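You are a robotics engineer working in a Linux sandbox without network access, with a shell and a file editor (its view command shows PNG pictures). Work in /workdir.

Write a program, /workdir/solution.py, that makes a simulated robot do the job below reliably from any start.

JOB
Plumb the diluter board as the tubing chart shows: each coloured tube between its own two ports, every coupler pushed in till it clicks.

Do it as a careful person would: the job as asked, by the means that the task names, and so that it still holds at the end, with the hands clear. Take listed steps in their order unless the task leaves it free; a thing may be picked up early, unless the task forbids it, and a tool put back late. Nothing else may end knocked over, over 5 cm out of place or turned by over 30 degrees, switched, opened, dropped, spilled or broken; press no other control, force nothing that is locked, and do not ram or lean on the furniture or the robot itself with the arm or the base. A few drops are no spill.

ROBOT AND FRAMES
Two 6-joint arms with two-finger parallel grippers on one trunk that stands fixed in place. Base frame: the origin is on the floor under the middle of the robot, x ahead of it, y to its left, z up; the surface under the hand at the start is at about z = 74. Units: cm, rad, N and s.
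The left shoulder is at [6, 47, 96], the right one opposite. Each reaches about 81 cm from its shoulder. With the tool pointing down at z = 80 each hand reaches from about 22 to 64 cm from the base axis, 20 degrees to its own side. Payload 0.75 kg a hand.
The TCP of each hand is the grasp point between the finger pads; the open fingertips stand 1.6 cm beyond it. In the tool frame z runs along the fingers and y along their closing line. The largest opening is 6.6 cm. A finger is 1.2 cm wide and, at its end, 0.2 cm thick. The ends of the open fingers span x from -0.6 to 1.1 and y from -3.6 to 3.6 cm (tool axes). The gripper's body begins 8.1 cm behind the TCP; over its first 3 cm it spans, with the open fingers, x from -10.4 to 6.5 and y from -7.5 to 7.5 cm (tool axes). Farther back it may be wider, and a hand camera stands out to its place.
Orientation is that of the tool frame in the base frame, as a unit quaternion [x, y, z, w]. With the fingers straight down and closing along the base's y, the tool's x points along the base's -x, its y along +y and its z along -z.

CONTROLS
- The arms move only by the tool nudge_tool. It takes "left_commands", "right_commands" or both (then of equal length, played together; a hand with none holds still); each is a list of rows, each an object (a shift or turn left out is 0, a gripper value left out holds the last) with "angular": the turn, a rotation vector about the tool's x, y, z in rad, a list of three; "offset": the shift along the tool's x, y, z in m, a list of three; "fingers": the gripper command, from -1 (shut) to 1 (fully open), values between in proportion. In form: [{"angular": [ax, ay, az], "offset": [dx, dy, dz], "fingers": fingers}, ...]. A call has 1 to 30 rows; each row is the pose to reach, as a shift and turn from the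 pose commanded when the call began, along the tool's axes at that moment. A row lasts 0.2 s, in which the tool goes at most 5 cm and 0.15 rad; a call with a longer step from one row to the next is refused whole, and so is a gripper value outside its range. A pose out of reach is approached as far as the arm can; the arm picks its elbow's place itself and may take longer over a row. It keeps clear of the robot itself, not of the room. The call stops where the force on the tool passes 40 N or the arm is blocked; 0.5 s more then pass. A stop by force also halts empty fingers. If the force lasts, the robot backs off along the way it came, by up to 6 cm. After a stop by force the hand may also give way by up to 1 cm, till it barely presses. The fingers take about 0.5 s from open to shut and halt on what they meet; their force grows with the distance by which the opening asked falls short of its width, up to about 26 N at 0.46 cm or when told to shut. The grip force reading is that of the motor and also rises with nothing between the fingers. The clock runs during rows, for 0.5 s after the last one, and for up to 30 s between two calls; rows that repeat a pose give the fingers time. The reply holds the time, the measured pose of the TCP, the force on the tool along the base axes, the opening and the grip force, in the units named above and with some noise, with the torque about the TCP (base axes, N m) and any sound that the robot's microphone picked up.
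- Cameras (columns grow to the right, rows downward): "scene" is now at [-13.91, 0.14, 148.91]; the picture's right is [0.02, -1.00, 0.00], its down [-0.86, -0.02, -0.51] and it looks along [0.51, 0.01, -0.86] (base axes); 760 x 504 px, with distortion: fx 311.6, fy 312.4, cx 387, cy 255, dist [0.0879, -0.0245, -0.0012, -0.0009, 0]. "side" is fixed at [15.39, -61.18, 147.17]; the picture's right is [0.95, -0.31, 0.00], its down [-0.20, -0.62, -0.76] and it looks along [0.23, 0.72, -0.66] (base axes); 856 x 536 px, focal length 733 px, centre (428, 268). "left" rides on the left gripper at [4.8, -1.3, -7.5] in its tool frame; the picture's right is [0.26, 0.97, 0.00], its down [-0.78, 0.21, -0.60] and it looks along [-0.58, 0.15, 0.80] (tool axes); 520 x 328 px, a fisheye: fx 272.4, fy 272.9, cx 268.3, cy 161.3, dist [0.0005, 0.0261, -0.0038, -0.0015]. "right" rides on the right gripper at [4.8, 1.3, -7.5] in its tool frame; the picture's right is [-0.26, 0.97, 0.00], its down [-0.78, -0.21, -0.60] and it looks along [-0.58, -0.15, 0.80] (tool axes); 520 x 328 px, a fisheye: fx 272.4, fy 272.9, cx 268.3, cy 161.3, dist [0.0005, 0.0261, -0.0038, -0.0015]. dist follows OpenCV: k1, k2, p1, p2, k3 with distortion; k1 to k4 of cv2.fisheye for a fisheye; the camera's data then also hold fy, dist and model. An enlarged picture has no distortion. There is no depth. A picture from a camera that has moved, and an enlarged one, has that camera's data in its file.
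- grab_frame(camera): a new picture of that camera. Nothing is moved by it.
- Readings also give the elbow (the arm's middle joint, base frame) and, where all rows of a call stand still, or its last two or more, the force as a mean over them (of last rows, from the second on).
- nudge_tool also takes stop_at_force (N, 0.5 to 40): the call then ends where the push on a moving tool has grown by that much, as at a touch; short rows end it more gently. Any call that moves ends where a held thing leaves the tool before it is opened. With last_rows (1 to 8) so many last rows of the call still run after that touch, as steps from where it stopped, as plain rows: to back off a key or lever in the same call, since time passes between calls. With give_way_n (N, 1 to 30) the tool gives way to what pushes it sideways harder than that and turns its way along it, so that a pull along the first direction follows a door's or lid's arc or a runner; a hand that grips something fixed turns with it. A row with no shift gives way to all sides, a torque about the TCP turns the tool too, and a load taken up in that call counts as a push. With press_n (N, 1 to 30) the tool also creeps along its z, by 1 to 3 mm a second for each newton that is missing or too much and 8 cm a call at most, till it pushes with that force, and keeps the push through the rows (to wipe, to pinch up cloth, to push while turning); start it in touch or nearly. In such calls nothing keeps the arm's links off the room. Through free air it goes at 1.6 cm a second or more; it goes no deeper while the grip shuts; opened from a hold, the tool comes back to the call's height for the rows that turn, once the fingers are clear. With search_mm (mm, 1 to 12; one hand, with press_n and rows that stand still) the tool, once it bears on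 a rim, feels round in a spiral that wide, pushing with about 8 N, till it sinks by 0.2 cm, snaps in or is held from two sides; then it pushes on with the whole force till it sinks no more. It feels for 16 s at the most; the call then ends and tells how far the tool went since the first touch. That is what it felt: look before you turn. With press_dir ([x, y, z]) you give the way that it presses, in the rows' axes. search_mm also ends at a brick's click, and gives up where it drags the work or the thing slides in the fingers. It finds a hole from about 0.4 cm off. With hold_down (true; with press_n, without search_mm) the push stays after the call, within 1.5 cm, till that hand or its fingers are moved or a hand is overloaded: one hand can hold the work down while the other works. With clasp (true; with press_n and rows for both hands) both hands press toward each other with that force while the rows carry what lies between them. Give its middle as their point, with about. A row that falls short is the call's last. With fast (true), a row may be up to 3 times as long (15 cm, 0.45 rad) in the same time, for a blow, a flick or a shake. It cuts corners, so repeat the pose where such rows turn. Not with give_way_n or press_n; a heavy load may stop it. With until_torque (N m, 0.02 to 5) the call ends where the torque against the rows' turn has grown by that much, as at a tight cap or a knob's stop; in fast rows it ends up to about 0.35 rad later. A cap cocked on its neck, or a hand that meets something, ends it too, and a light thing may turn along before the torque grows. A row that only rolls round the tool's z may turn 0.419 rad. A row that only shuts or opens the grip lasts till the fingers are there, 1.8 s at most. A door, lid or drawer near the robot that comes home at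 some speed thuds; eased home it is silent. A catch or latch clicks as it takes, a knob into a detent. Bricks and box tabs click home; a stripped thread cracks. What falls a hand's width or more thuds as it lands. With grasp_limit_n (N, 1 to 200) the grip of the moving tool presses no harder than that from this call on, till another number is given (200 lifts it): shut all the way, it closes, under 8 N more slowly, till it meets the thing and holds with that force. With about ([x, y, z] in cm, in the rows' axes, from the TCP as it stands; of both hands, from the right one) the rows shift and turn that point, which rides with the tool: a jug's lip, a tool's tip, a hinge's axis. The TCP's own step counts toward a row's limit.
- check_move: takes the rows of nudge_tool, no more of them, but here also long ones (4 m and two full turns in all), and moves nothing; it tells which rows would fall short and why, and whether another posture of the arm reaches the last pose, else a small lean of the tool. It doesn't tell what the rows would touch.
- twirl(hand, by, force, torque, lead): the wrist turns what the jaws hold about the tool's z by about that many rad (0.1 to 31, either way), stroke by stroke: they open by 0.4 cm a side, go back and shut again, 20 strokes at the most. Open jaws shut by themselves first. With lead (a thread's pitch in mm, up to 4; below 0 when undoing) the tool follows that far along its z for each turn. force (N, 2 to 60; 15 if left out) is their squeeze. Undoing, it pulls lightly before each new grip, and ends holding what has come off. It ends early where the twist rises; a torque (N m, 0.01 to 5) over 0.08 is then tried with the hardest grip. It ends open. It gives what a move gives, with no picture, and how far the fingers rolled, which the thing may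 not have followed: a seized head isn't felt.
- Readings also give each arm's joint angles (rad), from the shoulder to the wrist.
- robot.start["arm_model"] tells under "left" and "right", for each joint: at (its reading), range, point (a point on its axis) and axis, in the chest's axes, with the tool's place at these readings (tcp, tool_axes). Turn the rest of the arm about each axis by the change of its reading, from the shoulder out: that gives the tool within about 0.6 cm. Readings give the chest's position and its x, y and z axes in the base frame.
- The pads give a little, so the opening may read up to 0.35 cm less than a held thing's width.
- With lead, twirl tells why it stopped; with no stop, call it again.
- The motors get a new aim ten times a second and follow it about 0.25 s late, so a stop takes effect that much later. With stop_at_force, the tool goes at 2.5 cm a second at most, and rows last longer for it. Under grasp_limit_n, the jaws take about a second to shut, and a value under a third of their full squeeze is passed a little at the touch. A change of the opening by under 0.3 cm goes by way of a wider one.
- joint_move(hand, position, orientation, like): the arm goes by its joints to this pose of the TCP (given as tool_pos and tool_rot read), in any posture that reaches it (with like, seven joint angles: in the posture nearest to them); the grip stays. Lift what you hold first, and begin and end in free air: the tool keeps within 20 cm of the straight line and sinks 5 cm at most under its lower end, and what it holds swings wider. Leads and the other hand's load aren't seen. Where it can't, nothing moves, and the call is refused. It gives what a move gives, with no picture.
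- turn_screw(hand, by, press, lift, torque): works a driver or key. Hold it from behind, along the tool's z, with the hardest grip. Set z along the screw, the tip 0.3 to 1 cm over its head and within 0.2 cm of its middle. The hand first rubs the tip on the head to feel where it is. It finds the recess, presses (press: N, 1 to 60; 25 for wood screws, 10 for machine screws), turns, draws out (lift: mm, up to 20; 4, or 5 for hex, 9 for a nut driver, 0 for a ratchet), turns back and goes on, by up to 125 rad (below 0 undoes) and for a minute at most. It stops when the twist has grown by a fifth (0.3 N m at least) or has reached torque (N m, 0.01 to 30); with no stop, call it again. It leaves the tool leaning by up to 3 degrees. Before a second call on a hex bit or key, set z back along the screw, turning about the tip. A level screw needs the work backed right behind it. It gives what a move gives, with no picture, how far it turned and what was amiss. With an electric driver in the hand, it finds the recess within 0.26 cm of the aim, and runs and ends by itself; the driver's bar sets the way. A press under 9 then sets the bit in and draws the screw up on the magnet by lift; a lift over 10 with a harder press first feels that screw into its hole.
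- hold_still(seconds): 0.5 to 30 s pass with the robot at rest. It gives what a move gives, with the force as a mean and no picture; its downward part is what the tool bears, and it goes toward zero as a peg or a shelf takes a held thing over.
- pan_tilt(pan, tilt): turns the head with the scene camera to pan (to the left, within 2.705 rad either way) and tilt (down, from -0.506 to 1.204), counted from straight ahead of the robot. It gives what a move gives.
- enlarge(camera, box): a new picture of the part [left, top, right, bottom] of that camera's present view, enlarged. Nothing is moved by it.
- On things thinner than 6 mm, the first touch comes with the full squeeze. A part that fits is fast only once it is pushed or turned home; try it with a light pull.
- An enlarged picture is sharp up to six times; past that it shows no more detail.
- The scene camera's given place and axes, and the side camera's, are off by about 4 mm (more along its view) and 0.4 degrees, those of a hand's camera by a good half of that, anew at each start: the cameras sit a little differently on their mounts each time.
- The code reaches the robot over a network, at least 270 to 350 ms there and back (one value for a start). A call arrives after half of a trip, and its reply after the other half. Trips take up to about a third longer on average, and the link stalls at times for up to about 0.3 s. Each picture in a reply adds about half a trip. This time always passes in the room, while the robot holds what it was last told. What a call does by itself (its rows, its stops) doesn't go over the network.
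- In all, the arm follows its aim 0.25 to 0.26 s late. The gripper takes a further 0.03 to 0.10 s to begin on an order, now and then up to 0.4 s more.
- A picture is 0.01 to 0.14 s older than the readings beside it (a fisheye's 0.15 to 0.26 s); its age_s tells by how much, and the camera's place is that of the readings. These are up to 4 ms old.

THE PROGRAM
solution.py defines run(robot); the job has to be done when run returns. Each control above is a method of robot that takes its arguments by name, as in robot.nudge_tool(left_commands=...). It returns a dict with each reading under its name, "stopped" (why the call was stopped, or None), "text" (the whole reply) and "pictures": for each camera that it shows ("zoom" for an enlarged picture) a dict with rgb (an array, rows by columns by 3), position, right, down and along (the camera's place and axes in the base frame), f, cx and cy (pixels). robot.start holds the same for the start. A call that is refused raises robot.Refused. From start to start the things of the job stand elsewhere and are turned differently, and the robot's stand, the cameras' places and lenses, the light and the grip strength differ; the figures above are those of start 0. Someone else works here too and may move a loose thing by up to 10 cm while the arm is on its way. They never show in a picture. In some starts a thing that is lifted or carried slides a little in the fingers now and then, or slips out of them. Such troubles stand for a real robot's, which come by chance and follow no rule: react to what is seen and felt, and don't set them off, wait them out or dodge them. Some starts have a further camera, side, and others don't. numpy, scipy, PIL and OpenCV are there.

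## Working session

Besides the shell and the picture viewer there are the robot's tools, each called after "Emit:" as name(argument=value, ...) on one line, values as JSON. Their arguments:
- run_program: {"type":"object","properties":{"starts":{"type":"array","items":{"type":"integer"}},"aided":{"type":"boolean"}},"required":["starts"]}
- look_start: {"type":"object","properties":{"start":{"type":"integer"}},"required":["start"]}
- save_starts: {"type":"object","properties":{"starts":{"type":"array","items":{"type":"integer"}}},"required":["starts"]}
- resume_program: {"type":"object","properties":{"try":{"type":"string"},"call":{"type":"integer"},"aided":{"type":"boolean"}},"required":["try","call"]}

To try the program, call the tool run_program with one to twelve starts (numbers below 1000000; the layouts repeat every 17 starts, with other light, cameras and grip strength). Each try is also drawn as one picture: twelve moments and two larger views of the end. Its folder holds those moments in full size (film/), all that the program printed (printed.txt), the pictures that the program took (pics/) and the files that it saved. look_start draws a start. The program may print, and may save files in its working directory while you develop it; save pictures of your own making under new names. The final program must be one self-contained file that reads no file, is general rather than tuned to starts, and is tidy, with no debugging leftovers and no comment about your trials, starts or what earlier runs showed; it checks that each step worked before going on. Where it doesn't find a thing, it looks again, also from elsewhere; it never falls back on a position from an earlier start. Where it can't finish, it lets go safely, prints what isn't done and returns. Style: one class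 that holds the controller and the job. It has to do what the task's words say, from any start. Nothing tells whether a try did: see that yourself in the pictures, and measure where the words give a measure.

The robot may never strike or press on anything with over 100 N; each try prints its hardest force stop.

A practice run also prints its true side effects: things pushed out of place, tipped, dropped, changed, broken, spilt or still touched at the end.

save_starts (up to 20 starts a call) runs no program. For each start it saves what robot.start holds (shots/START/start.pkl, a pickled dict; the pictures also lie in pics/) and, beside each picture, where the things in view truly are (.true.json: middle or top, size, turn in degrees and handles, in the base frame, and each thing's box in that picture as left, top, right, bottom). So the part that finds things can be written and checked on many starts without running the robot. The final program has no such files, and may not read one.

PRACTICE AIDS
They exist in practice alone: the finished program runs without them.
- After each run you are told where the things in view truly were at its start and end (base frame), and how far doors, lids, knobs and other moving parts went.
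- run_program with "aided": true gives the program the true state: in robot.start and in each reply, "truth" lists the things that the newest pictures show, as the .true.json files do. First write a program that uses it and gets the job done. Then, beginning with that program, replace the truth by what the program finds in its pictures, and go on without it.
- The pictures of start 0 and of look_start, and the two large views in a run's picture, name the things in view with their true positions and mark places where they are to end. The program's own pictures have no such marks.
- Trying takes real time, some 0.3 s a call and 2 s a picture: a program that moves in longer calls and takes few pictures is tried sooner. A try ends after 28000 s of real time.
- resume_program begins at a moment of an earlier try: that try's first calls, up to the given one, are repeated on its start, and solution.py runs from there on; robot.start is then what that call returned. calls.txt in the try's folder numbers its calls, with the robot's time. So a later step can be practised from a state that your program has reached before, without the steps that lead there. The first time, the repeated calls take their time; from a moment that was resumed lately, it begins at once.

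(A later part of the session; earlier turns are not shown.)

```bash
cd /workdir; sed -n 400,790p src/d_job.py
```

```text
                found.append((cost + self.snagging(colour, grasp) + self.distrust(grasp), grasp))
        return sorted(found, key=lambda item: item[0])

    def pluggings(self, hand, colour, name, held, other_end):
        """The poses in which this hand can have the held coupler seated: (cost, pose)."""
        seat = self.port(name, SEATED_Z)
        tubes = np.concatenate([self.arches(colour),
                                arch((seat, -UP), other_end, self.length[colour])[5:]])
        for heading in np.radians(np.arange(-180, 180, 10)):
            final = posed(held, seat, -UP, level(heading))
            poses = [final, shifted(final, 2 * UP), shifted(final, (HOVER_Z - SEATED_Z) * UP),
                     shifted(final, UP - 4 * final[:3, 2])]
            cost = self.strain(hand, poses)
            if cost < np.inf:
                backward = abs(wrapped(heading_of(other_end[0] - seat) - heading))
                cost += self.crowding(hand, poses, PICK_OPENING, tubes)
                cost += 4 * ramp(backward, 1.4, np.pi) + self.distrust(final)
            if cost < np.inf:
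                yield cost, final

    def routes(self, colour, centre, other, name):
        """Ways for a coupler to go to a port: (cost, detour, how the other end will then be)."""
        anchor, hover = self.anchor(colour), self.port(name, HOVER_Z)
        if anchor is None:
            detours = [[carry(self.board, [front, np.clip(PORTS[name][1] + side, -30, 25), 80.5])]
                       for front in (-14, -22) for side in (-8, 0, 8)]
        else:
            radius = max(9.0, (distance(centre[:2], anchor[:2]) + distance(hover[:2], anchor[:2])) / 2)
            halfway = unit(unit((centre - anchor) * [1, 1, 0]) + unit((hover - anchor) * [1, 1, 0]))
            detours = [[(anchor + sign * radius * halfway) * [1, 1, 0] + HOVER_Z * UP]
                       for sign in (1, -1)]
        for detour in [[], *detours]:
            line = along_line([centre, *detour, hover], 30)
            cost = 0.03 * np.linalg.norm(np.diff(line, axis=0), axis=1).sum()
            if anchor is None:
                end = trailed(other, line, self.length[colour], STANDOFF)
                second = next(self.port(port) for port in self.chart[colour] if port != name)
                swing = abs(wrapped(heading_of(end - hover) - heading_of(second - hover)))
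                yield cost + self.stranding(end) + 1.5 * swing, detour, standing_at(end, hover)
            else:
                closest = np.linalg.norm((line - anchor)[:, :2], axis=1).min()
                cost += 6 * ramp(closest, min(9, distance(hover[:2], anchor[:2])), 2)
                yield cost, detour, (anchor, -UP)

    def deliveries(self, hand, colour, start, held, other):
        """The ways to bring a held coupler over an open port, as options for best_option."""
        centre = carry(start, held[0])
        for name in self.open_ports(colour):
            routes = sorted(self.routes(colour, centre, other, name), key=lambda route: route[0])[:3]
            for cost, final in self.pluggings(hand, colour, name, held, routes[0][2]):
                hover = self.port(name, HOVER_Z) - 1.8 * level(heading_of(final[:3, 2]))
                twist = 0.7 * tilt_and_yaw(start, final)[1] ** 2
                for route_cost, detour, end in routes:
                    yield {"cost": cost + twist + route_cost, "hand": hand, "start": start,
                           "held": held, "stops": [*detour, hover], "final": final,
                           "port": name, "other end": end}

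    def resting_places(self, colour, centre, other):
        """Places where a coupler could be put down: (cost of plugging from there, coupler)."""
        anchor, length = self.anchor(colour), self.length[colour]
        if anchor is None:
            layouts = []
            for x, y in itertools.product((-15, -19, -23), (-18, -13, -8, 8, 13, 18)):
                place = carry(self.board, [x, y, TABLE_Z + BARREL])
                end = trailed(other, [centre, place], length, 1.0)
                x, y, _ = carry(inverse(self.board), end)
                risk = (0.35 * max(0, length - distance(place, other)) + 4 * ramp(x, -12, -8)
                        + 5 * ramp(x, -26, -31) + 10 * ramp(y, 23, 28) + 5 * ramp(y, -30, -38))
                layouts.append((risk, [(place, unit(place - end)), (end, unit(end - place))]))
        else:
            places = [anchor + STANDOFF * length * level(bearing)
                      for bearing in np.radians(np.arange(0, 360, 20))]
            layouts = [(self.stranding(place), [standing_at(place, anchor)]) for place in places]
        places = [(risk + self.plan_plugging(colour, couplers)["cost"], couplers[0])
                  for risk, couplers in layouts if risk < 5]
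        return sorted(places, key=lambda place: place[0])[:8]

    def set_downs(self, hand, colour, start, held, places):
        """The ways to put a held coupler down at these places, as options for best_option."""
        tubes = self.arches(colour)
        for cost, (centre, axis) in places:
            final = posed(held, centre + 0.4 * UP, axis, -UP)
            poses = [final, backed_off(final, 4)]
            cost += self.strain(hand, poses) + self.crowding(hand, poses, PICK_OPENING, tubes)
            cost += 0.03 * distance(centre, carry(start, held[0]))
            cost += 0.3 * tilt_and_yaw(start, final)[1] ** 2 + self.distrust(final)
            yield {"cost": cost + SHIFT_COST * (1 + 2 * self.shifts[colour]),
                   "hand": hand, "start": start, "held": held, "stops": [centre + 3.5 * UP],
                   "final": final, "port": None}

    def transport(self, option, tubes):
        """The best path that lifts the held coupler and takes it by the stops, and its cost."""
        hand, start, held = option["hand"], option["start"], option["held"]
        centre = carry(start, held[0])
        best = np.inf, None
        for extra, timing in itertools.product((0, 3.5, 8), TIMINGS):
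            if best[0] < 0.6 * extra + 0.5:
                break
            lift = max(1.5, (81.0 if self.on_board(centre) else 78.5) + extra - centre[2])
            rise = straight(start, shifted(start, lift * UP), 1.5)
            path = rise + carrying(rise[-1], held[0], [stop + extra * UP for stop in option["stops"]],
                                   *tilt_and_yaw(start, option["final"]), timing)
            if extra:
                path += straight(path[-1], shifted(path[-1], -extra * UP), 1.5)
            cost = 0.6 * extra + self.strain(hand, path, slack=0.05)
            if cost < best[0]:
                cost += self.crowding(hand, path[len(rise) - 1::2], HELD_WIDTH, tubes, held)
            if cost < best[0]:
                best = cost, path
        return best

    def best_option(self, colour, options):
        """The cheapest option, with its path; its cost is infinite if none can be carried out."""
        best, tubes = {"cost": np.inf}, self.arches(colour)
        for option in sorted(options, key=lambda option: option["cost"])[:60]:
            if option["cost"] >= best["cost"] - 1.0:
                break
            extra, path = self.transport(option, tubes)
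            if option["cost"] + extra < best["cost"]:
                best = dict(option, cost=option["cost"] + extra, path=path)
        return best

    def other_end(self, colour, coupler, couplers):
        """The centre of the tube's other loose coupler, or a guess at it."""
        centre, axis = coupler
        others = [other for other, _ in couplers if distance(other, centre) > 5]
        return others[0] if others else centre - self.length[colour] * axis

    def plan_plugging(self, colour, couplers):
        """The best way to take one of these couplers and plug it in."""
        options = []
        for hand, coupler in itertools.product(SIDE, couplers):
            other = self.other_end(colour, coupler, couplers)
            for cost, grasp in self.grasps(hand, colour, coupler, [GRIP_ANGLE])[:4]:
                options += [dict(option, cost=option["cost"] + cost) for option in self.deliveries(
                    hand, colour, grasp, moved(inverse(grasp), coupler), other)]
        return self.best_option(colour, options)

    def plan_shifting(self, colour, couplers):
        """The best way to take one of these couplers to where it can be plugged in from."""
        options = []
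        for coupler in couplers:
            grasps = [(hand, *found) for hand in SIDE
                      for found in self.grasps(hand, colour, coupler, SHIFT_ANGLES)[:8]]
            places = grasps and self.resting_places(colour, coupler[0],
                                                    self.other_end(colour, coupler, couplers))
            places = [place for place in places if distance(place[1][0], coupler[0]) > 3]
            for hand, cost, grasp in grasps:
                options += [dict(option, cost=option["cost"] + cost) for option in self.set_downs(
                    hand, colour, grasp, moved(inverse(grasp), coupler), places)]
        return self.best_option(colour, options)

    def plan(self, colour, plugging=None):
        """The best next step for this tube: to plug a coupler in, or first to shift one."""
        plans = [plugging or self.plan_plugging(colour, self.loose[colour])]
        if plans[0]["cost"] > 7.5:
            plans.append(self.plan_shifting(colour, self.loose[colour]))
        return min(plans, key=lambda plan: plan["cost"])

    # ------------------------------------------------------------ handling a coupler

    def find_coupler(self, hand, colour, coupler, reach, lean):
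        """The coupler near this guess as the hand's camera shows it, or None."""
        for more in (0, 1):
            picture, hidden = self.hand_look(hand, coupler[0] - 0.3 * coupler[1], 2.9 + reach + more)
            centre, axis, match, on_edge = fit_coupler(picture, colour, *coupler, reach + more,
                                                       lean + 0.3 * more, hidden)
            if match > 0.25 and on_edge > 0.5 and match + on_edge > 1.05:
                return centre, axis
        return None

    def approach(self, colour, plan):
        """Bring a hand over the coupler, planning anew if it isn't as thought.

        Returns the plan and the coupler as the hand sees it, or None."""
        for _ in range(3):
            if plan["cost"] == np.inf:
                return None
            hand, expected = plan["hand"], moved(plan["start"], plan["held"])
            self.park(next(other for other in SIDE if other != hand))
            seen = (self.travel(hand, backed_off(plan["start"], 6))
                    and self.find_coupler(hand, colour, expected, 2.5, 0.55))
            if not seen:
                self.failures.append(plan["start"])
                self.phantoms[colour].append(expected[0])
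                return None
            centre, axis = seen
            if distance(centre, expected[0]) < 2 and angle_between(axis, expected[1]) < 0.25:
                return plan, seen
            axis = axis if abs(axis[2]) > 0.2 else unit(axis * [1, 1, 0])
            z = max(floor_under(self.board, centre) + resting_height(axis), centre[2] - 1)
            self.loose[colour] = [(np.array([*centre[:2], z]), axis)] + [
                other for other in self.loose[colour] if distance(other[0], expected[0]) > 1]
            plan = self.plan(colour)
        return None

    def pick(self, hand, colour, plan, coupler):
        """Close the fingers on the coupler as the plan has it. True if they hold it."""
        angle = angle_between(plan["held"][1], UP)
        for back in (2.2, 0, 0, 0):
            grasp = grasp_pose(*coupler, axes(coupler[1], plan["start"][:3, 2])[:, 0], angle)
            onward = grasp[:3, 3] - backed_off(grasp, 1)[:3, 3]
            if self.miss(hand, grasp, onward) < 0.18:
                break
            if not self.ease(hand, backed_off(grasp, back), onward, 0.12 + 0.15 * back, PICK_OPENING):
                if self.miss(hand, grasp, onward) < 0.4:
                    break
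                return False
            coupler = self.find_coupler(hand, colour, coupler, 0.5 + 0.2 * back, 0.2)
            if not coupler:
                return False
        self.grip(hand, 0)
        centre, axis = moved(inverse(self.tool(hand)), coupler)
        self.held = centre * [1, 0, 1], unit(axis * [1, 0, 1])
        return self.holding(hand)

    def holding(self, hand):
        return 0.95 < self.opening(hand) < 1.6

    def sight_port(self, hand, colour, port, reach):
        """Measure the held coupler and the port in one picture.

        Returns whether the coupler was seen in the fingers, and (port, its normal) or None."""
        tool = self.tool(hand)
        centre, axis = moved(tool, self.held)
        picture, hidden = self.hand_look(hand, [centre - 0.8 * axis, port], 1.6 + 0.7 * reach)
        for slip, lean in ((0.6, 0.25), (1.5, 0.7)):
            *seen, match, on_edge = fit_coupler(picture, colour, centre, axis, slip, lean, hidden,
                                                tool[:3, 1])
            if match > 0.25 and on_edge > 0.7:
                self.held = moved(inverse(tool), seen)
                break
        hidden = np.maximum(hidden, coupler_cover(picture, *moved(tool, self.held)))
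        return self.holding(hand) and match + on_edge > 1.0, fit_port(picture, port, reach, hidden)

    def tip(self, hand):
        return carry(self.tool(hand), self.held[0] + TIP * self.held[1])

    def find_port(self, hand, colour, name):
        """Find the port from above, from a few places if need be: (port, its normal), or None."""
        frame = axes(UP, self.tool(hand)[:3, 2])
        for step in ((-1.5, 0, 0), (0, 1.2, 0.3), (-0.5, -2.4, 0), None):
            in_hand, port = self.sight_port(hand, colour, self.port(name), 3.0)
            if in_hand and port:
                return port
            if not (step and self.holding(hand) and self.slide(hand, frame @ step)):
                return None

    def line_up(self, hand, colour, name, port, normal):
        """Bring the stem just over the port's hole and square to it: (port, its normal), or None."""
        misses = 0
        for height in (1.2, 0.6, 0.6, 0.6, 0.6, 0.6):
            tool = self.tool(hand)
            rotation = turn(swing_onto(tool[:3, :3] @ self.held[1], -normal)) @ tool[:3, :3]
            goal = pose_of(port - rotation @ (self.held[0] + TIP * self.held[1]), rotation)
            final = posed(self.held, self.port(name, SEATED_Z), -UP, rotation[:, 2])
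            if (misses > 1 or self.crowding(hand, [final], HELD_WIDTH, []) == np.inf
                    or not self.ease(hand, shifted(goal, height * normal), -normal,
                                     0.06 if height < 1 else 0.25)):
                return None
            in_hand, seen = self.sight_port(hand, colour, port, 0.6 + misses)
            if not (in_hand and seen):
                misses += 1
                continue
            port, normal = seen
            above = self.tip(hand) - port
            if (above @ normal < 0.9 and np.linalg.norm(np.cross(above, normal)) < 0.08
                    and angle_between(self.tool(hand)[:3, :3] @ self.held[1], -normal) < 0.04):
                break
        return seen if in_hand else None

    def push_home(self, hand, port, normal):
        """Push the stem, now in the hole, home until it clicks, rocking it if need be."""
        round_about = np.tile(circle(1, 8), (2, 1))
        for force, rock in ((16, 0), (18, 6), (23, 9)):
            left = 1.2 + (self.tip(hand) - port) @ normal
            forces = [-normal * force * share for share in (0.3, 0.6, 1, 1)]
            if rock:
                forces += [*(rock * round_about - force * normal), -force * normal]
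            if self.clicked or not self.push(hand, -normal * np.clip(left, 0, 0.9), forces):
                return

    def plug(self, hand, colour, name):
        """Set the held coupler, now near its port, into the hole and push it home."""
        self.clicked = False
        seen = self.find_port(hand, colour, name)
        for _ in range(5):
            seen = seen and self.line_up(hand, colour, name, *seen)
            if not seen:
                return False
            port, normal = seen
            self.push(hand, -normal * ((self.tip(hand) - port) @ normal + 0.5), [-2 * normal] * 2)
            in_hand, seen_now = self.sight_port(hand, colour, port, 0.5)
            port, _ = seen_now or seen
            if in_hand and (port - self.tip(hand)) @ normal > 0.25:
                self.push_home(hand, port, normal)
            if self.clicked:
                self.seated[name] = colour
                self.push(hand, np.zeros(3), [np.zeros(3)])
                return True
            self.push(hand, 0.3 * normal, [6 * normal] * 2)
            self.slide(hand, normal * max(0, 1.0 - (self.tip(hand) - port) @ normal))
            in_hand, seen_now = self.sight_port(hand, colour, port, 0.8)
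            seen = in_hand and (seen_now or seen)
        return False

    def deliver(self, hand, colour, other):
        """Carry the held coupler to a port and plug it in. Returns the option that was tried."""
        plan = self.best_option(colour, self.deliveries(hand, colour, self.tool(hand), self.held, other))
        if plan["cost"] < np.inf:
            if self.follow(hand, plan["path"]) and self.plug(hand, colour, plan["port"]):
                self.loose[colour], self.shifts[colour] = [plan["other end"]], 0
                return True
            self.failures.append(plan["final"])
        return False

    def put_down(self, hand, colour, other):
        """Put the held coupler where it can well be taken again, or else on the table below."""
        start = self.tool(hand)
        places = self.resting_places(colour, carry(start, self.held[0]), other)
        places = [(min(cost, 40), coupler) for cost, coupler in places]
        plan = self.best_option(colour, self.set_downs(hand, colour, start, self.held, places))
        if plan["cost"] < np.inf:
            self.follow(hand, plan["path"] + straight(plan["path"][-1], plan["final"], 0.7))
            self.failures.append(plan["final"])
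        self.shifts[colour] += 1

    def let_go(self, hand):
        self.grip(hand, PICK_OPENING)
        self.slide(hand, UP - 4 * self.tool(hand)[:3, 2])

    def advance(self, colour, plan):
        """Take a coupler of this colour, and plug it in or put it in a better place."""
        near = self.approach(colour, plan)
        if near is not None:
            plan, coupler = near
            hand, other = plan["hand"], self.other_end(colour, coupler, self.loose[colour])
            if not self.pick(hand, colour, plan, coupler):
                self.failures.append(plan["start"])
            elif not (plan["port"] and self.deliver(hand, colour, other)) and self.holding(hand):
                self.put_down(hand, colour, other)
            self.let_go(hand)
        for hand in SIDE:
            self.park(hand)

    # ------------------------------------------------------------ the whole job

    def plumb(self, tries, limit):
        """Plug the tubes in, those with the farthest ports first, up to limit tries for each."""
        rank = {colour: -max(PORTS[name][0] for name in self.chart[colour]) for colour in COLOURS}
        while True:
            self.survey()
            left = [colour for colour in COLOURS if self.open_ports(colour) and tries[colour] < limit]
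            if not left:
                return
            due = ([colour for colour in left if self.anchor(colour) is not None]
                   or [colour for colour in left if rank[colour] == min(map(rank.get, left))])
            plans = {colour: self.plan_plugging(colour, self.loose[colour]) for colour in due}
            colour = min(due, key=lambda colour: plans[colour]["cost"])
            tries[colour] += 1
            plan = self.plan(colour, plans[colour])
            if plan["cost"] == np.inf:
                self.phantoms[colour] += [centre for centre, _ in self.loose[colour]]
                self.search(colour)
                plan = self.plan(colour)
                tries[colour] += 2 * (plan["cost"] == np.inf)
            self.advance(colour, plan)

    def run(self):
        for hand in SIDE:
            self.park(hand)
        if not self.find_board_and_chart():
            print("Nothing done: the board or its chart wasn't found.")
            return
        for hand in SIDE:
            self.calibrate(hand)
            self.park(hand)
        tries = dict.fromkeys(COLOURS, 0)
        for limit in TRIES_PER_TUBE:
            self.plumb(tries, limit)
        missing = [name for name in PORTS if name not in self.seated]
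        print("Not plugged in: " + ", ".join(missing) if missing else "All ten couplers clicked home.")


def run(robot):
    Plumber(robot).run()
```

```bash
cd /workdir; cat dev/tail.py; cat dev/build.sh; cat dev/s.py; cat dev/v.py; cat dev/fits.py; cat dev/p1.py
```

```text
# ================================================================ DEV TAIL
import os, pickle, time, traceback
np.set_printoptions(precision=2, suppress=True, linewidth=220)
os.makedirs('dbg', exist_ok=True)
_TR = open('trace.txt', 'w'); _S = {'depth': 0, 'P': None, 'n': 0, 'pic': 0}
def note(*a):
    P = _S['P']; t = P.readings['t'] if P is not None and hasattr(P, 'readings') else 0
    print('%6.1f #%-3d' % (t, _S['n']), '  ' * _S['depth'] + ' '.join(fmt(x) for x in a), file=_TR, flush=True)
def fmt(x):
    if isinstance(x, np.ndarray):
        if x.shape == (4, 4): return '<%s z%s>' % (fmt(x[:3, 3]), fmt(x[:3, 2]))
        if x.size > 12: return 'arr%s' % (x.shape,)
        return '[' + ' '.join('%.2f' % v for v in x.ravel()) + ']'
    if isinstance(x, (float, np.floating)): return '%.2f' % x
    if isinstance(x, dict) and 'cost' in x:
        if x['cost'] == np.inf: return 'NOPLAN'
        B = lambda p: '%.0f,%.0f' % tuple(carry(inverse(_S['P'].board), carry(p, x['held'][0]))[:2])
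        return 'PLAN %.1f %s a%.0f %s>%s h%.0f' % (x['cost'], x['hand'][0], np.degrees(angle_between(x['held'][1], UP)), B(x['start']), x['port'] or B(x['final']), np.degrees(heading_of(x['final'][:3, 2])))
    if isinstance(x, dict): return 'pic%d' % x['id'] if 'id' in x else '{' + ', '.join('%s:%s' % (k, fmt(v)) for k, v in x.items()) + '}'
    if isinstance(x, (list, tuple)): return '[%d items]' % len(x) if len(x) > 7 else '(' + ', '.join(fmt(v) for v in x) + ')'
    return str(x)
def _bgr(p): return np.ascontiguousarray((np.clip(p['rgb'] / max(0.3, np.percentile(p['rgb'], 99)), 0, 1) ** 0.85 * 255).astype(np.uint8)[..., ::-1])
def _dots(im, p, P, c=(255, 0, 255), r=1.3):
    for u in project(p, np.reshape(P, (-1, 3))): cv2.circle(im, tuple(np.round(np.clip(u, -9999, 9999) * 16).astype(int)), int(r * 16), c, -1, cv2.LINE_AA, 4)
def _draw(p, P, c=(255, 0, 255), text=''):
    im = p.setdefault('im', None)
    if im is None: im = p['im'] = _bgr(p); p['ln'] = 0; cv2.putText(im, str(p['id']), (4, im.shape[0] - 8), 0, 0.9, (0, 255, 255), 2)
    _dots(im, p, P, c); p['ln'] += 1
    cv2.putText(im, text, (4, 22 * p['ln']), 0, 0.7, c, 2)
    cv2.imwrite('dbg/%03d.jpg' % p['id'], im)
_develop = develop
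def develop(shot, place, cast=None):
    p = _develop(shot, place, cast); _S['pic'] += 1; p['id'] = _S['pic']
    P = _S['P']
    pickle.dump(({k: shot[k] for k in ('f', 'cx', 'cy')}, cv2.imencode('.png', shot['rgb'])[1], place, p['cast'], P.readings.get('truth'),
                 {k: v for k, v in P.readings.items() if k not in ('pictures', 'truth', 'arm_model')}, dict(P.drift), P.board), open('dbg/%03d.pkl' % p['id'], 'wb'))
    _draw(p, np.zeros((0, 3)))
    return p
def _keep(name, p, a, r):
    with open('dbg/fits.pkl', 'ab') as f: pickle.dump((name, p['id'], [cv2.imencode('.png', (x * 255).astype(np.uint8))[1] if isinstance(x, np.ndarray) and x.size > 9999 else x for x in a], r), f)
_fc, _fp, _ff = fit_coupler, fit_port, fit_fingers
def fit_coupler(p, *a):
    r = _fc(p, *a); note('fit_coupler', p, a[0], 'at', r[0], 'd', r[0] - a[1], 'ax', r[1], 'deg', np.degrees(angle_between(r[1], a[2])), 'm', r[2], r[3])
    _draw(p, silhouette(p['eye'], r[0], r[1], True)[0], text='c %.2f %.2f' % r[2:4]); _keep('coupler', p, a, r); return r
def fit_port(p, *a):
    r = _fp(p, *a); _keep('port', p, a, r)
    if r is None: note('fit_port', p, 'NONE'); _draw(p, a[0] + circle(0.1, 8), (0, 0, 255), 'no port'); return r
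    note('fit_port', p, 'd', r[0] - a[0], 'n', r[1])
    _draw(p, r[0] + circle(RING_RADIUS, 24) @ axes(r[1], [1, 0, 0]).T, (0, 255, 0), 'p'); return r
def fit_fingers(p, tool, opening):
    r = _ff(p, tool, opening); note('fit_fingers', p, r)
    back = np.linspace(0, 1.6, 8)
    _draw(p, carry(tool, np.concatenate([finger_points(opening, s, back, *e) for s in (1, -1) for e in ((1, 1), (-1, 0))]) + r[0]), (255, 255, 0), 'f %.2f' % r[1]); _keep('fingers', p, (tool, opening), r); return r
def _trace(name, args=True):
    f = getattr(Plumber, name, None)
    if f is None: return
    def g(self, *a, **k):
        _S['P'] = self; note('>', name, *(a if args else a[:1]), *([k] if k else [])); _S['depth'] += 1; t0 = time.process_time()
        try: r = f(self, *a, **k)
        finally: _S['depth'] -= 1
        note('<', name, r, '(%.1fs cpu)' % (time.process_time() - t0)); return r
    setattr(Plumber, name, g)
for _n in ('find_board_and_chart calibrate approach pick search find_port line_up plug push_home let_go advance put_down deliver').split(): _trace(_n)
_call = Plumber.call
def call(self, control, **k):
    _S['P'] = self
    with open('states.pkl', 'ab') as f: pickle.dump((_S['n'], {a: ({x: y for x, y in b.items() if x not in ('pictures', 'truth', 'arm_model')} if a == 'readings' else b) for a, b in self.__dict__.items() if a not in ('robot', 'lenses', 'scene_look', 'overview')}), f)
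    r = _call(self, control, **k); _S['n'] += 1
    with open('calls.pkl', 'ab') as f: pickle.dump((control, k, {a: b for a, b in r.items() if a != 'pictures'}), f)
    if not os.path.exists('lenses.pkl'): pickle.dump(self.lenses, open('lenses.pkl', 'wb'))
    extra = [l for l in r['text'].split('\n') if any(w in l for w in ('heard', 'reach', 'short', 'felt', 'sank', 'touch', 'left the', 'slid', 'search', 'spiral'))]
    if r.get('stopped') or extra: note('!!', control, r.get('stopped'), ' | '.join(extra)[:400])
    return r
Plumber.call = call
_drive = Plumber.drive
def drive(self, hand, targets, opening=None, loads=0):
    r = _drive(self, hand, targets, opening, loads); g = shifted(tool_at(hand, targets[-1]), -self.drift[hand]); t = self.tool(hand)
    note('push' if np.ndim(loads) else 'drive', hand[0], len(targets), 'to', g[:3, 3], 'err', t[:3, 3] - g[:3, 3], 'dq', ((self.joints(hand, t) - targets[-1]) * 1e3).round().astype(int).tolist(), 'w', self.opening(hand), 'F', np.array(self.readings[hand + '_contact_force']).round().astype(int).tolist(), '' if r else 'STOPPED')
    return r
Plumber.drive = drive
_sp = Plumber.sight_port
def sight_port(self, hand, colour, port, reach):
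    ok, r = _sp(self, hand, colour, port, reach); t = self.tool(hand); c, x = self.held
    s = 'held %s a%.1f y%.1f' % (fmt(c), np.degrees(np.arctan2(x[0], x[2])), np.degrees(x[1]))
    if r: F = axes(r[1], t[:3, 2]); s = 'tip-port(fwd,left,up) %s tilt %s ' % (fmt((self.tip(hand) - r[0]) @ F), fmt(np.degrees((t[:3, :3] @ x) @ F)[:2])) + s
    note('SIGHT', s, '' if ok else 'LOST'); return ok, r
Plumber.sight_port = sight_port
_grip = Plumber.grip
def grip(self, hand, opening, **k):
    r = _grip(self, hand, opening, **k); note('grip', hand[0], opening, '->', self.opening(hand), self.readings[hand + '_finger_force']); return r
Plumber.grip = grip
_survey = Plumber.survey
def survey(self, *a, **k):
    looks = []; sl = self.scene_look
    self.scene_look = lambda *b: looks.append(sl(*b)) or looks[-1]
    before = dict(self.seated)
    try: r = _survey(self, *a, **k)
    finally: del self.scene_look
    if before != self.seated: note('!! UNSEATED', str(set(before) - set(self.seated)))
    T = self.readings.get('truth') or []
    for col, cs in self.loose.items():
        for c in cs:
            _draw(looks[-1], silhouette(looks[-1]['eye'], *c, True)[0])
            ts = [np.array(t['centre']) - c[0] for t in T if t['name'] == col + ' coupler']
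            note('  seen', col, looks[-1], c[0], c[1], 'true-seen', min(ts, key=np.linalg.norm) if ts else None)
    return r
Plumber.survey = survey
def run(robot):
    if 'RESUME' in globals():
        d = '/workdir/runs/%s/' % RESUME[0]; P = Plumber.__new__(Plumber); P.robot = robot; _S['n'] = RESUME[1]
        if os.path.exists(d + 'states.pkl'):
            P.lenses = pickle.load(open(d + 'lenses.pkl', 'rb')); f = open(d + 'states.pkl', 'rb')
            while True:
                n, st = pickle.load(f)
                if n == RESUME[1]: break
            P.__dict__.update(st); P.readings.update(robot.start)
        else:
            P.readings = dict(robot.start); P.lenses = {}; P.drift = {h: np.zeros(3) for h in SIDE}; P.lead = {h: np.zeros(6) for h in SIDE}; P.seated = {}
    else: P = Plumber(robot)
    _S['P'] = P
    try: (DEV_RUN(P) if 'DEV_RUN' in globals() else P.run())
    except Exception:
        note(traceback.format_exc()); print(traceback.format_exc()[-600:])
    note('END seated', P.seated); print('t=%.0f calls=%d pics=%d' % (P.readings['t'], _S['n'], _S['pic']))
#!/bin/bash
# build.sh [extra]  -> dev build;  build.sh final -> clean build
cd /workdir
if [ "$1" = final ]; then cat src/*.py > solution.py; else cat src/*.py dev/tail.py $1 > solution.py; fi
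python -m py_compile solution.py && wc -l solution.py
import sys,re,glob
# compact trace:  s.py run [from to [regex]]
runs=[r.split('/')[-1] for p in sys.argv[1].split(',') for r in sorted(glob.glob('/workdir/runs/'+p+('_*' if '_' not in p else '')),key=lambda r:int(r.split('start')[1]))]
for run in runs:
  print('=====',run)
  a=float(sys.argv[2]) if len(sys.argv)>2 else None; b=float(sys.argv[3]) if len(sys.argv)>3 else 1e9
  line=''
  for l in open('/workdir/runs/%s/trace.txt'%run):
    m=re.match(r'\s*([\d.]+) #(\d+)\s+(.*)',l)
    if not m: print(l.rstrip()[:200]); continue
    t=float(m[1]); s=re.sub(r'; the commanded pose is now the measured one|nudge_tool |\(\d+\.\ds cpu\)','',m[3]); s=re.sub(r'\s+',' ',s)
    if a is not None:
        if a<=t<=b and (len(sys.argv)<5 or re.search(sys.argv[4],s)): print(m[1],'#'+m[2],s[:190])
        continue
    if s.startswith('> advance'):
        if line: print(line)
        line='%.0f #%s %s:'%(t,m[2],s[10:].replace('PLAN ','').strip())
    elif s.startswith('< approach None'): line+=' NOT-SEEN'
    elif s.startswith('< pick False'): line+=' PICK-FAIL'
    elif s.startswith('> search'): line+=' SEARCH'
    elif s.startswith('< find_port None'): line+=' NO-PORT'
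    elif s.endswith('LOST'): line+=' lost'
    elif s.startswith('> line_up'): line+=' L'
    elif s.startswith('< line_up None'): line+='(none)'
    elif s.startswith('> push_home'): line+=' H'
    elif s.startswith('< push_home False'): line+='(fail)'
    elif s.startswith('> put_down'): line+=' putdown'
    elif s.startswith('< deliver False'): line+=' DELIVER-FAIL'
    elif s.startswith('!!'): line+=' ['+s[3:].replace('None ','').replace('heard: ','')[:70]+']'
    elif s.startswith('< calibrate False'): print(s)
    elif s.startswith('END'): print(line); line=''; print(m[1],'END',s.count(':'),'seated')
    elif s.startswith('Trace'): print(line); line=''; print(s)
import sys,glob; sys.path.insert(0,'/workdir/dev')
from m import montage
import cv2
# v.py run a-b,c,... cols size
run=sys.argv[1]; ids=[]
for p in sys.argv[2].split(','):
    a,*b=p.split('-'); ids+=range(int(a),int((b or [a])[0])+1)
cols=int(sys.argv[3]) if len(sys.argv)>3 else 5; size=int(sys.argv[4]) if len(sys.argv)>4 else 300
ims=[]
for i in ids:
    im=cv2.imread('/workdir/runs/%s/dbg/%03d.jpg'%(run,i))
    if im is not None: ims.append(cv2.resize(im,None,fx=size/max(im.shape),fy=size/max(im.shape),interpolation=cv2.INTER_AREA))
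montage(ims,'/workdir/view/a.png',cols)
exec(open('/workdir/dev/j1.py').read().split("if __name__")[0])
def pic(run,i):
    lens,png,place,cast,truth,rd,drift,board=pickle.load(open('/workdir/runs/%s/dbg/%03d.pkl'%(run,i),'rb'))
    p=develop(dict(lens,rgb=cv2.imdecode(png,1)),place,cast); p.update(id=i,truth=truth,rd=rd,drift=drift,board=board); return p
def fits(run):
    f=open('/workdir/runs/%s/dbg/fits.pkl'%run,'rb')
    while True:
        try: name,i,a,r=pickle.load(f)
        except EOFError: return
        a=[cv2.imdecode(x,0).astype(np.float32)/255 if isinstance(x,np.ndarray) and x.dtype==np.uint8 else x for x in a]
        yield name,i,a,r
def toolof(p):
    h=min(SIDE,key=lambda h:distance(p['rd'][h+'_tool_pos'],p['eye'])); return h,shifted(T(p['rd'],h),-p['drift'][h])
def crop(im,p,P,half,scale):
    u=project(p,P); M=np.float32([[scale,0,half*scale-u[0]*scale],[0,scale,half*scale-u[1]*scale]])
    return cv2.warpAffine(im,M,(2*half*scale,2*half*scale),flags=cv2.INTER_CUBIC),M
exec(open('/workdir/dev/env.py').read())
import json
CH={'blue': ['splitter A', 'filter in'], 'green': ['filter out', 'valve in'], 'red': ['splitter B', 'capillary in'], 'yellow': ['mixer B', 'valve out'], 'black': ['mixer A', 'capillary out']}
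class R: pass
def make(i):
    r=R(); r.start=pickle.load(open(f'/workdir/shots/{i}/start.pkl','rb')); P=Plumber(r); P.chart=CH
    th=json.load(open(f'/workdir/shots/{i}/pics/000_scene.true.json'))['things']
    c=r.start['pictures']['scene']; K=np.array([[c['f'],0,c['cx']],[0,c.get('fy',c['f']),c['cy']],[0,0,1]])
    und=cv2.undistort(c['rgb'],K,np.array(c['dist'],float)); B,m=find_board(develop(dict(c,rgb=und),camera_pose(c)))
    P.board=board_pose([51.2 if B[0,3]<53.7 else 56.2,round((B[1,3]-1)/5)*5+1,0])
    for col in COLOURS:
        cs=[t for t in th if t['name']==col+' coupler']
        if len(cs)<2: print('missing',i,col); continue
        a,b=[np.array(t['centre']) for t in cs]; P.loose[col]=[(a+[0,0,.05],unit(a-b)),(b+[0,0,.05],unit(b-a))]; P.length[col]=distance(a,b)
        P.lying[col]=np.linspace(a,b,80)-[0,0,0.2]
    return P
def short(n): return ''.join(w[0].upper() for w in n.split())
if __name__=='__main__':
  for i in ([int(a) for a in sys.argv[1:]] or range(17)):
    P=make(i); print('== start',i,P.board[:2,3]); B=lambda p:'%.0f,%.0f'%tuple(carry(inverse(P.board),p)[:2])
    todo=[['blue','green'],['black'],['red','yellow']]
    for grp in todo:
      while grp:
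        col=min(grp,key=lambda c:P.plan_plugging(c,P.loose[c])['cost']); grp.remove(col); out=[]; t0=time.time()
        for k in range(5):
            if not P.open_ports(col): break
            o=P.plan(col)
            if o['cost']==np.inf:
                out.append('NONE '+' '.join(B(c[0]) for c in P.loose[col]))
                for n in CH[col]: P.seated[n]=col
                break
            cp=moved(o['start'],o['held']); fin=moved(o['final'],o['held'])
            if o['port']:
                out.append('%.1f %s %s>%s h%.0f'%(o['cost'],o['hand'][0],B(cp[0]),short(o['port']),np.degrees(heading_of(o['final'][:3,2])))); P.seated[o['port']]=col; P.loose[col]=[o['other end']]
            else:
                out.append('SHIFT %.1f %s a%.0f %s>%s'%(o['cost'],o['hand'][0],np.degrees(angle_between(o['held'][1],UP)),B(cp[0]),B(fin[0])))
                c=fin[0]-0.4*UP
                if P.anchor(col) is None: e=trailed(P.other_end(col,cp,P.loose[col]),[cp[0],c],P.length[col],1); P.loose[col]=[(c,fin[1]),(e,-fin[1])]
                else: P.loose[col]=[(c,fin[1])]
        P.lying[col]=np.zeros((0,3))
        print(' %-6s'%col,' | '.join(out),'%.0fs'%(time.time()-t0),flush=True)
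```

```bash
cd /workdir; python dev/s.py 016; cat runs/016_start7/printed.txt | tail -5
```

```text
===== 016_start0
40 #15 green 6.9 l a52 -17,23>valve in h-90: L H [snap]
85 #35 green 3.2 r a52 -11,-21>filter out h80: L H [snap]
162 #75 blue 6.9 l a52 -23,13>splitter A h-90: L H [snap]
218 #100 blue 1.6 l a52 -11,4>filter in h0: L H [snap]
273 #126 black 5.8 l a52 -25,25>capillary out h-80: L H [snap]
347 #161 black 1.2 r a52 -25,-17>mixer A h70: L L H [snap]
424 #202 yellow 11.9 l a52 -11,16>valve out h-30: L H [snap]
481 #226 yellow 0.4 r a52 -5,-29>mixer B h90: L L H [snap]
549 #262 red 5.1 l a90 -15,1>-19,18 h102: putdown
589 #276 red 2.3 l a52 -22,18>splitter B h-100: L H [snap]
650 #305 red 0.6 l a52 -10,3>capillary in h30: L H [snap]
698.7 END 10 seated
===== 016_start3
45 #17 blue 6.4 l a90 -22,10>-23,18 h86: putdown
90 #34 blue 3.6 l a52 -23,18>splitter A h-70: L H [snap]
154 #63 blue 3.1 l a52 -14,5>filter in h0: L H [snap]
226 #97 green 8.8 l a52 -17,23>valve in h-80: L H [snap]
283 #122 green 3.5 r a52 -12,-20>filter out h70: L H [snap]
334 #146 black 4.3 r a52 -28,-13>mixer A h70: L H [snap]
391 #172 black 7.9 l a52 -14,2>capillary out h-80: PICK-FAIL
418 #183 black 7.8 l a52 -15,4>capillary out h-80: L H [snap]
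505 #226 yellow 7.8 l a90 -13,8>-23,8 h100: putdown
548 #238 yellow 3.7 r a52 -19,-17>mixer B h90: L H [snap]
622 #274 yellow 1.6 r a52 -9,-3>valve out h-10: L H [snap]
676 #300 red 8.9 l a115 -14,-3>-15,18 h-87: putdown
721 #313 red 5.1 l a52 -15,18>splitter B h-90: L H [snap]
781 #340 red 1.2 l a52 -8,3>capillary in h10: L H [snap]
853.1 END 10 seated
===== 016_start5
43 #15 green 15.0 l a52 -21,23>valve in h-80: L H [snap]
95 #37 green 3.3 r a52 -9,-22>filter out h70: L H [snap]
157 #68 blue 8.9 l a90 -23,3>-19,18 h93: putdown
200 #81 blue 5.4 l a52 -18,18>splitter A h-70: L H [snap]
254 #105 blue 3.2 l a52 -11,5>filter in h0: L H [snap]
306 #130 black 2.5 r a52 -27,-18>mixer A h70: L H [snap]
367 #157 black 1.5 l a52 -16,1>capillary out h-80: L H [snap]
430 #183 yellow 11.5 r a90 -11,-4>-23,-18 h-106: putdown
468 #196 yellow 3.5 r a52 -23,-18>mixer B h90: L H [snap]
525 #222 yellow 1.5 r a52 -10,-3>valve out h-10: L H [snap]
580 #249 red 6.5 l a90 -15,7>-23,18 h104: putdown
620 #261 red 2.9 l a52 -23,18>splitter B h-90: L H [snap]
674 #286 red 1.4 l a52 -9,3>capillary in h10: L H [snap]
718.4 END 10 seated
===== 016_start7
43 #17 green 15.3 l a52 -12,23>valve in h-90: L L L H [snap]
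135 #65 green 2.4 r a52 -16,-16>filter out h80: L H [snap]
217 #104 blue 22.5 r a52 -12,-28>filter in h70: L [stopped in row 3 (right hand): the force on the tool passed its limit ](none) DELIVER-FAIL putdown [stopped in row 4 (right hand): the force on the tool passed its limit ] [stopped in row 4 (right hand): the force on the tool passed its limit ] [stopped in row 4 (right hand): the force on the tool passed its limit ] SEARCH [left hand out of reach, approached as far as the arm can: row 3 (row 3]
312 #144 blue NOPLAN: NOT-SEEN
316 #146 blue 45.7 l a115 -10,15>-23,13 h-20: L H [snap] SEARCH
433 #191 blue NOPLAN: NOT-SEEN
433 #192 black 4.4 r a52 -26,-20>mixer A h80: PICK-FAIL
484 #217 black 6.9 r a52 -26,-20>mixer A h80: PICK-FAIL
535 #242 black 6.8 l a90 -26,18>-15,18 h73: putdown
598 #265 black 2.7 r a52 -26,-18>mixer A h70: NO-PORT DELIVER-FAIL putdown
677 #301 black 6.1 r a52 -23,-17>mixer A h100: NO-PORT DELIVER-FAIL putdown
765 #339 black 10.4 r a52 -28,-12>capillary out h10: NOT-SEEN
780 #344 yellow 10.6 l a52 -19,22>valve out h-30: L H [snap]
834 #366 yellow 0.4 r a52 -2,-29>mixer B h100: NO-PORT DELIVER-FAIL putdown
917 #403 yellow 5.1 r a52 -7,-23>mixer B h0: PICK-FAIL
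973 #425 yellow 5.9 r a52 -9,-22>mixer B h0: L(none) DELIVER-FAIL putdown SEARCH
1121 #485 yellow 2.8 r a52 -8,-25>mixer B h70: L L L L L DELIVER-FAIL putdown SEARCH
1546 #710 yellow NOPLAN: NOT-SEEN
1546 #711 red 15.0 l a90 -15,2>-19,18 h94: putdown
1590 #725 red 10.9 l a52 -18,18>splitter B h-110: L H [snap]
1652 #750 red 0.7 l a52 -12,4>capillary in h20: L H [snap] SEARCH
1768 #799 blue NOPLAN: NOT-SEEN SEARCH
1818 #816 blue NOPLAN: NOT-SEEN SEARCH
1868 #833 yellow NOPLAN: NOT-SEEN SEARCH
1918 #850 yellow NOPLAN: NOT-SEEN SEARCH
1969 #867 black 12.7 r a52 -27,-5>capillary out h10: NOT-SEEN SEARCH
2035 #888 black 16.5 r a52 -26,-8>capillary out h10: NOT-SEEN SEARCH
2100 #909 black 15.1 r a52 -27,-5>capillary out h10: NOT-SEEN SEARCH
2166 #930 black 18.8 r a52 -26,-8>capillary out h10: NOT-SEEN SEARCH
2232 #951 black 17.7 r a52 -28,-5>capillary out h10: NOT-SEEN SEARCH
2297 #972 black 21.0 r a52 -26,-8>capillary out h10: NOT-SEEN SEARCH
2363 #994 blue NOPLAN: NOT-SEEN SEARCH
2412 #1011 yellow NOPLAN: NOT-SEEN SEARCH
2463 #1028 black 20.2 r a52 -27,-5>capillary out h10: NOT-SEEN SEARCH
2529 #1049 black 24.1 r a52 -26,-8>capillary out h10: NOT-SEEN SEARCH
2595 #1070 black 22.7 r a52 -27,-5>capillary out h10: NOT-SEEN SEARCH
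2661 #1091 black 26.1 r a52 -26,-8>capillary out h10: NOT-SEEN
2675.7 END 6 seated
===== 016_start8
45 #17 green 11.4 l a52 -12,24>valve in h-80: L H [snap]
102 #40 green 3.0 r a52 -14,-19>filter out h80: PICK-FAIL
143 #56 green 2.5 r a52 -14,-21>filter out h70: PICK-FAIL
187 #73 green 2.5 r a52 -14,-21>filter out h70: [stopped in row 4 (right hand): the held thing left the tool stopped in] DELIVER-FAIL
231 #92 green 6.3 r a52 -15,-21>filter out h70: DELIVER-FAIL putdown [stopped in row 4 (right hand): the held thing left the tool stopped in]
283 #116 green 8.1 r a52 -13,-21>filter out h80: PICK-FAIL
321 #132 blue 10.0 l a90 -24,6>-23,18 h96: NOT-SEEN
359 #140 blue 10.0 l a90 -24,6>-23,18 h96: putdown
426 #159 blue 6.4 l a52 -22,18>splitter A h-70: L H [snap]
489 #188 blue 5.7 r a52 -10,3>filter in h20: PICK-FAIL
514 #197 blue 8.1 r a52 -10,3>filter in h20: PICK-FAIL
536 #205 blue 9.7 l a52 -10,3>filter in h-10: L H [snap]
594 #231 black 1.9 r a52 -28,-21>mixer A h70: L H [snap]
655 #258 black 1.3 r a52 -16,2>capillary out h10: L H [snap]
723 #288 yellow 18.2 r a90 -6,-26>-23,-18 h-103: lost lost lost lost NO-PORT DELIVER-FAIL putdown
808 #317 yellow 6.9 r a52 -6,-26>mixer B h60: L H [snap]
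865 #342 yellow 8.4 r a52 -9,-4>valve out h-20: L H [snap]
932 #372 red 8.0 l a115 -22,5>-19,18 h-97: putdown
972 #384 red 4.4 l a52 -19,18>splitter B h-90: L H [snap]
1026 #408 red 6.7 l a52 -9,4>capillary in h-0: L H [snap]
1082 #436 green 21.7 r a52 -10,-23>filter out h90: L H [snap]
1207.0 END 10 seated
===== 016_start12
44 #17 blue 6.5 l a52 -23,12>splitter A h-70: L H [snap]
112 #48 blue 3.3 l a52 -12,4>filter in h-0: L H [snap]
182 #81 green 16.1 l a52 -19,16>valve in h-80: L H [snap]
250 #112 green 3.3 r a52 -11,-21>filter out h70: L H [snap]
304 #139 black 2.1 r a52 -26,-27>mixer A h70: L H [snap]
376 #173 black 1.3 l a52 -18,-1>capillary out h-10: L H [snap]
445 #203 yellow 10.7 r a115 -11,-6>-15,-18 h86: putdown
484 #216 yellow 4.6 r a52 -18,-18>mixer B h90: L H [snap]
540 #242 yellow 0.5 r a52 -13,-8>valve out h-10: L H [snap]
591 #267 red 9.5 l a90 -15,-0>-23,18 h108: [left hand out of reach, approached as far as the arm can: row 4 (row 4] PICK-FAIL
638 #285 red 9.4 l a115 -15,-0>-19,18 h-78: putdown
681 #297 red 3.8 l a52 -19,18>splitter B h-90: L H [snap]
731 #320 red 1.2 l a52 -9,3>capillary in h10: L H [snap]
782.5 END 10 seated
Not plugged in: filter in, capillary out, mixer A, mixer B
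t=2676 calls=1096 pics=377
```

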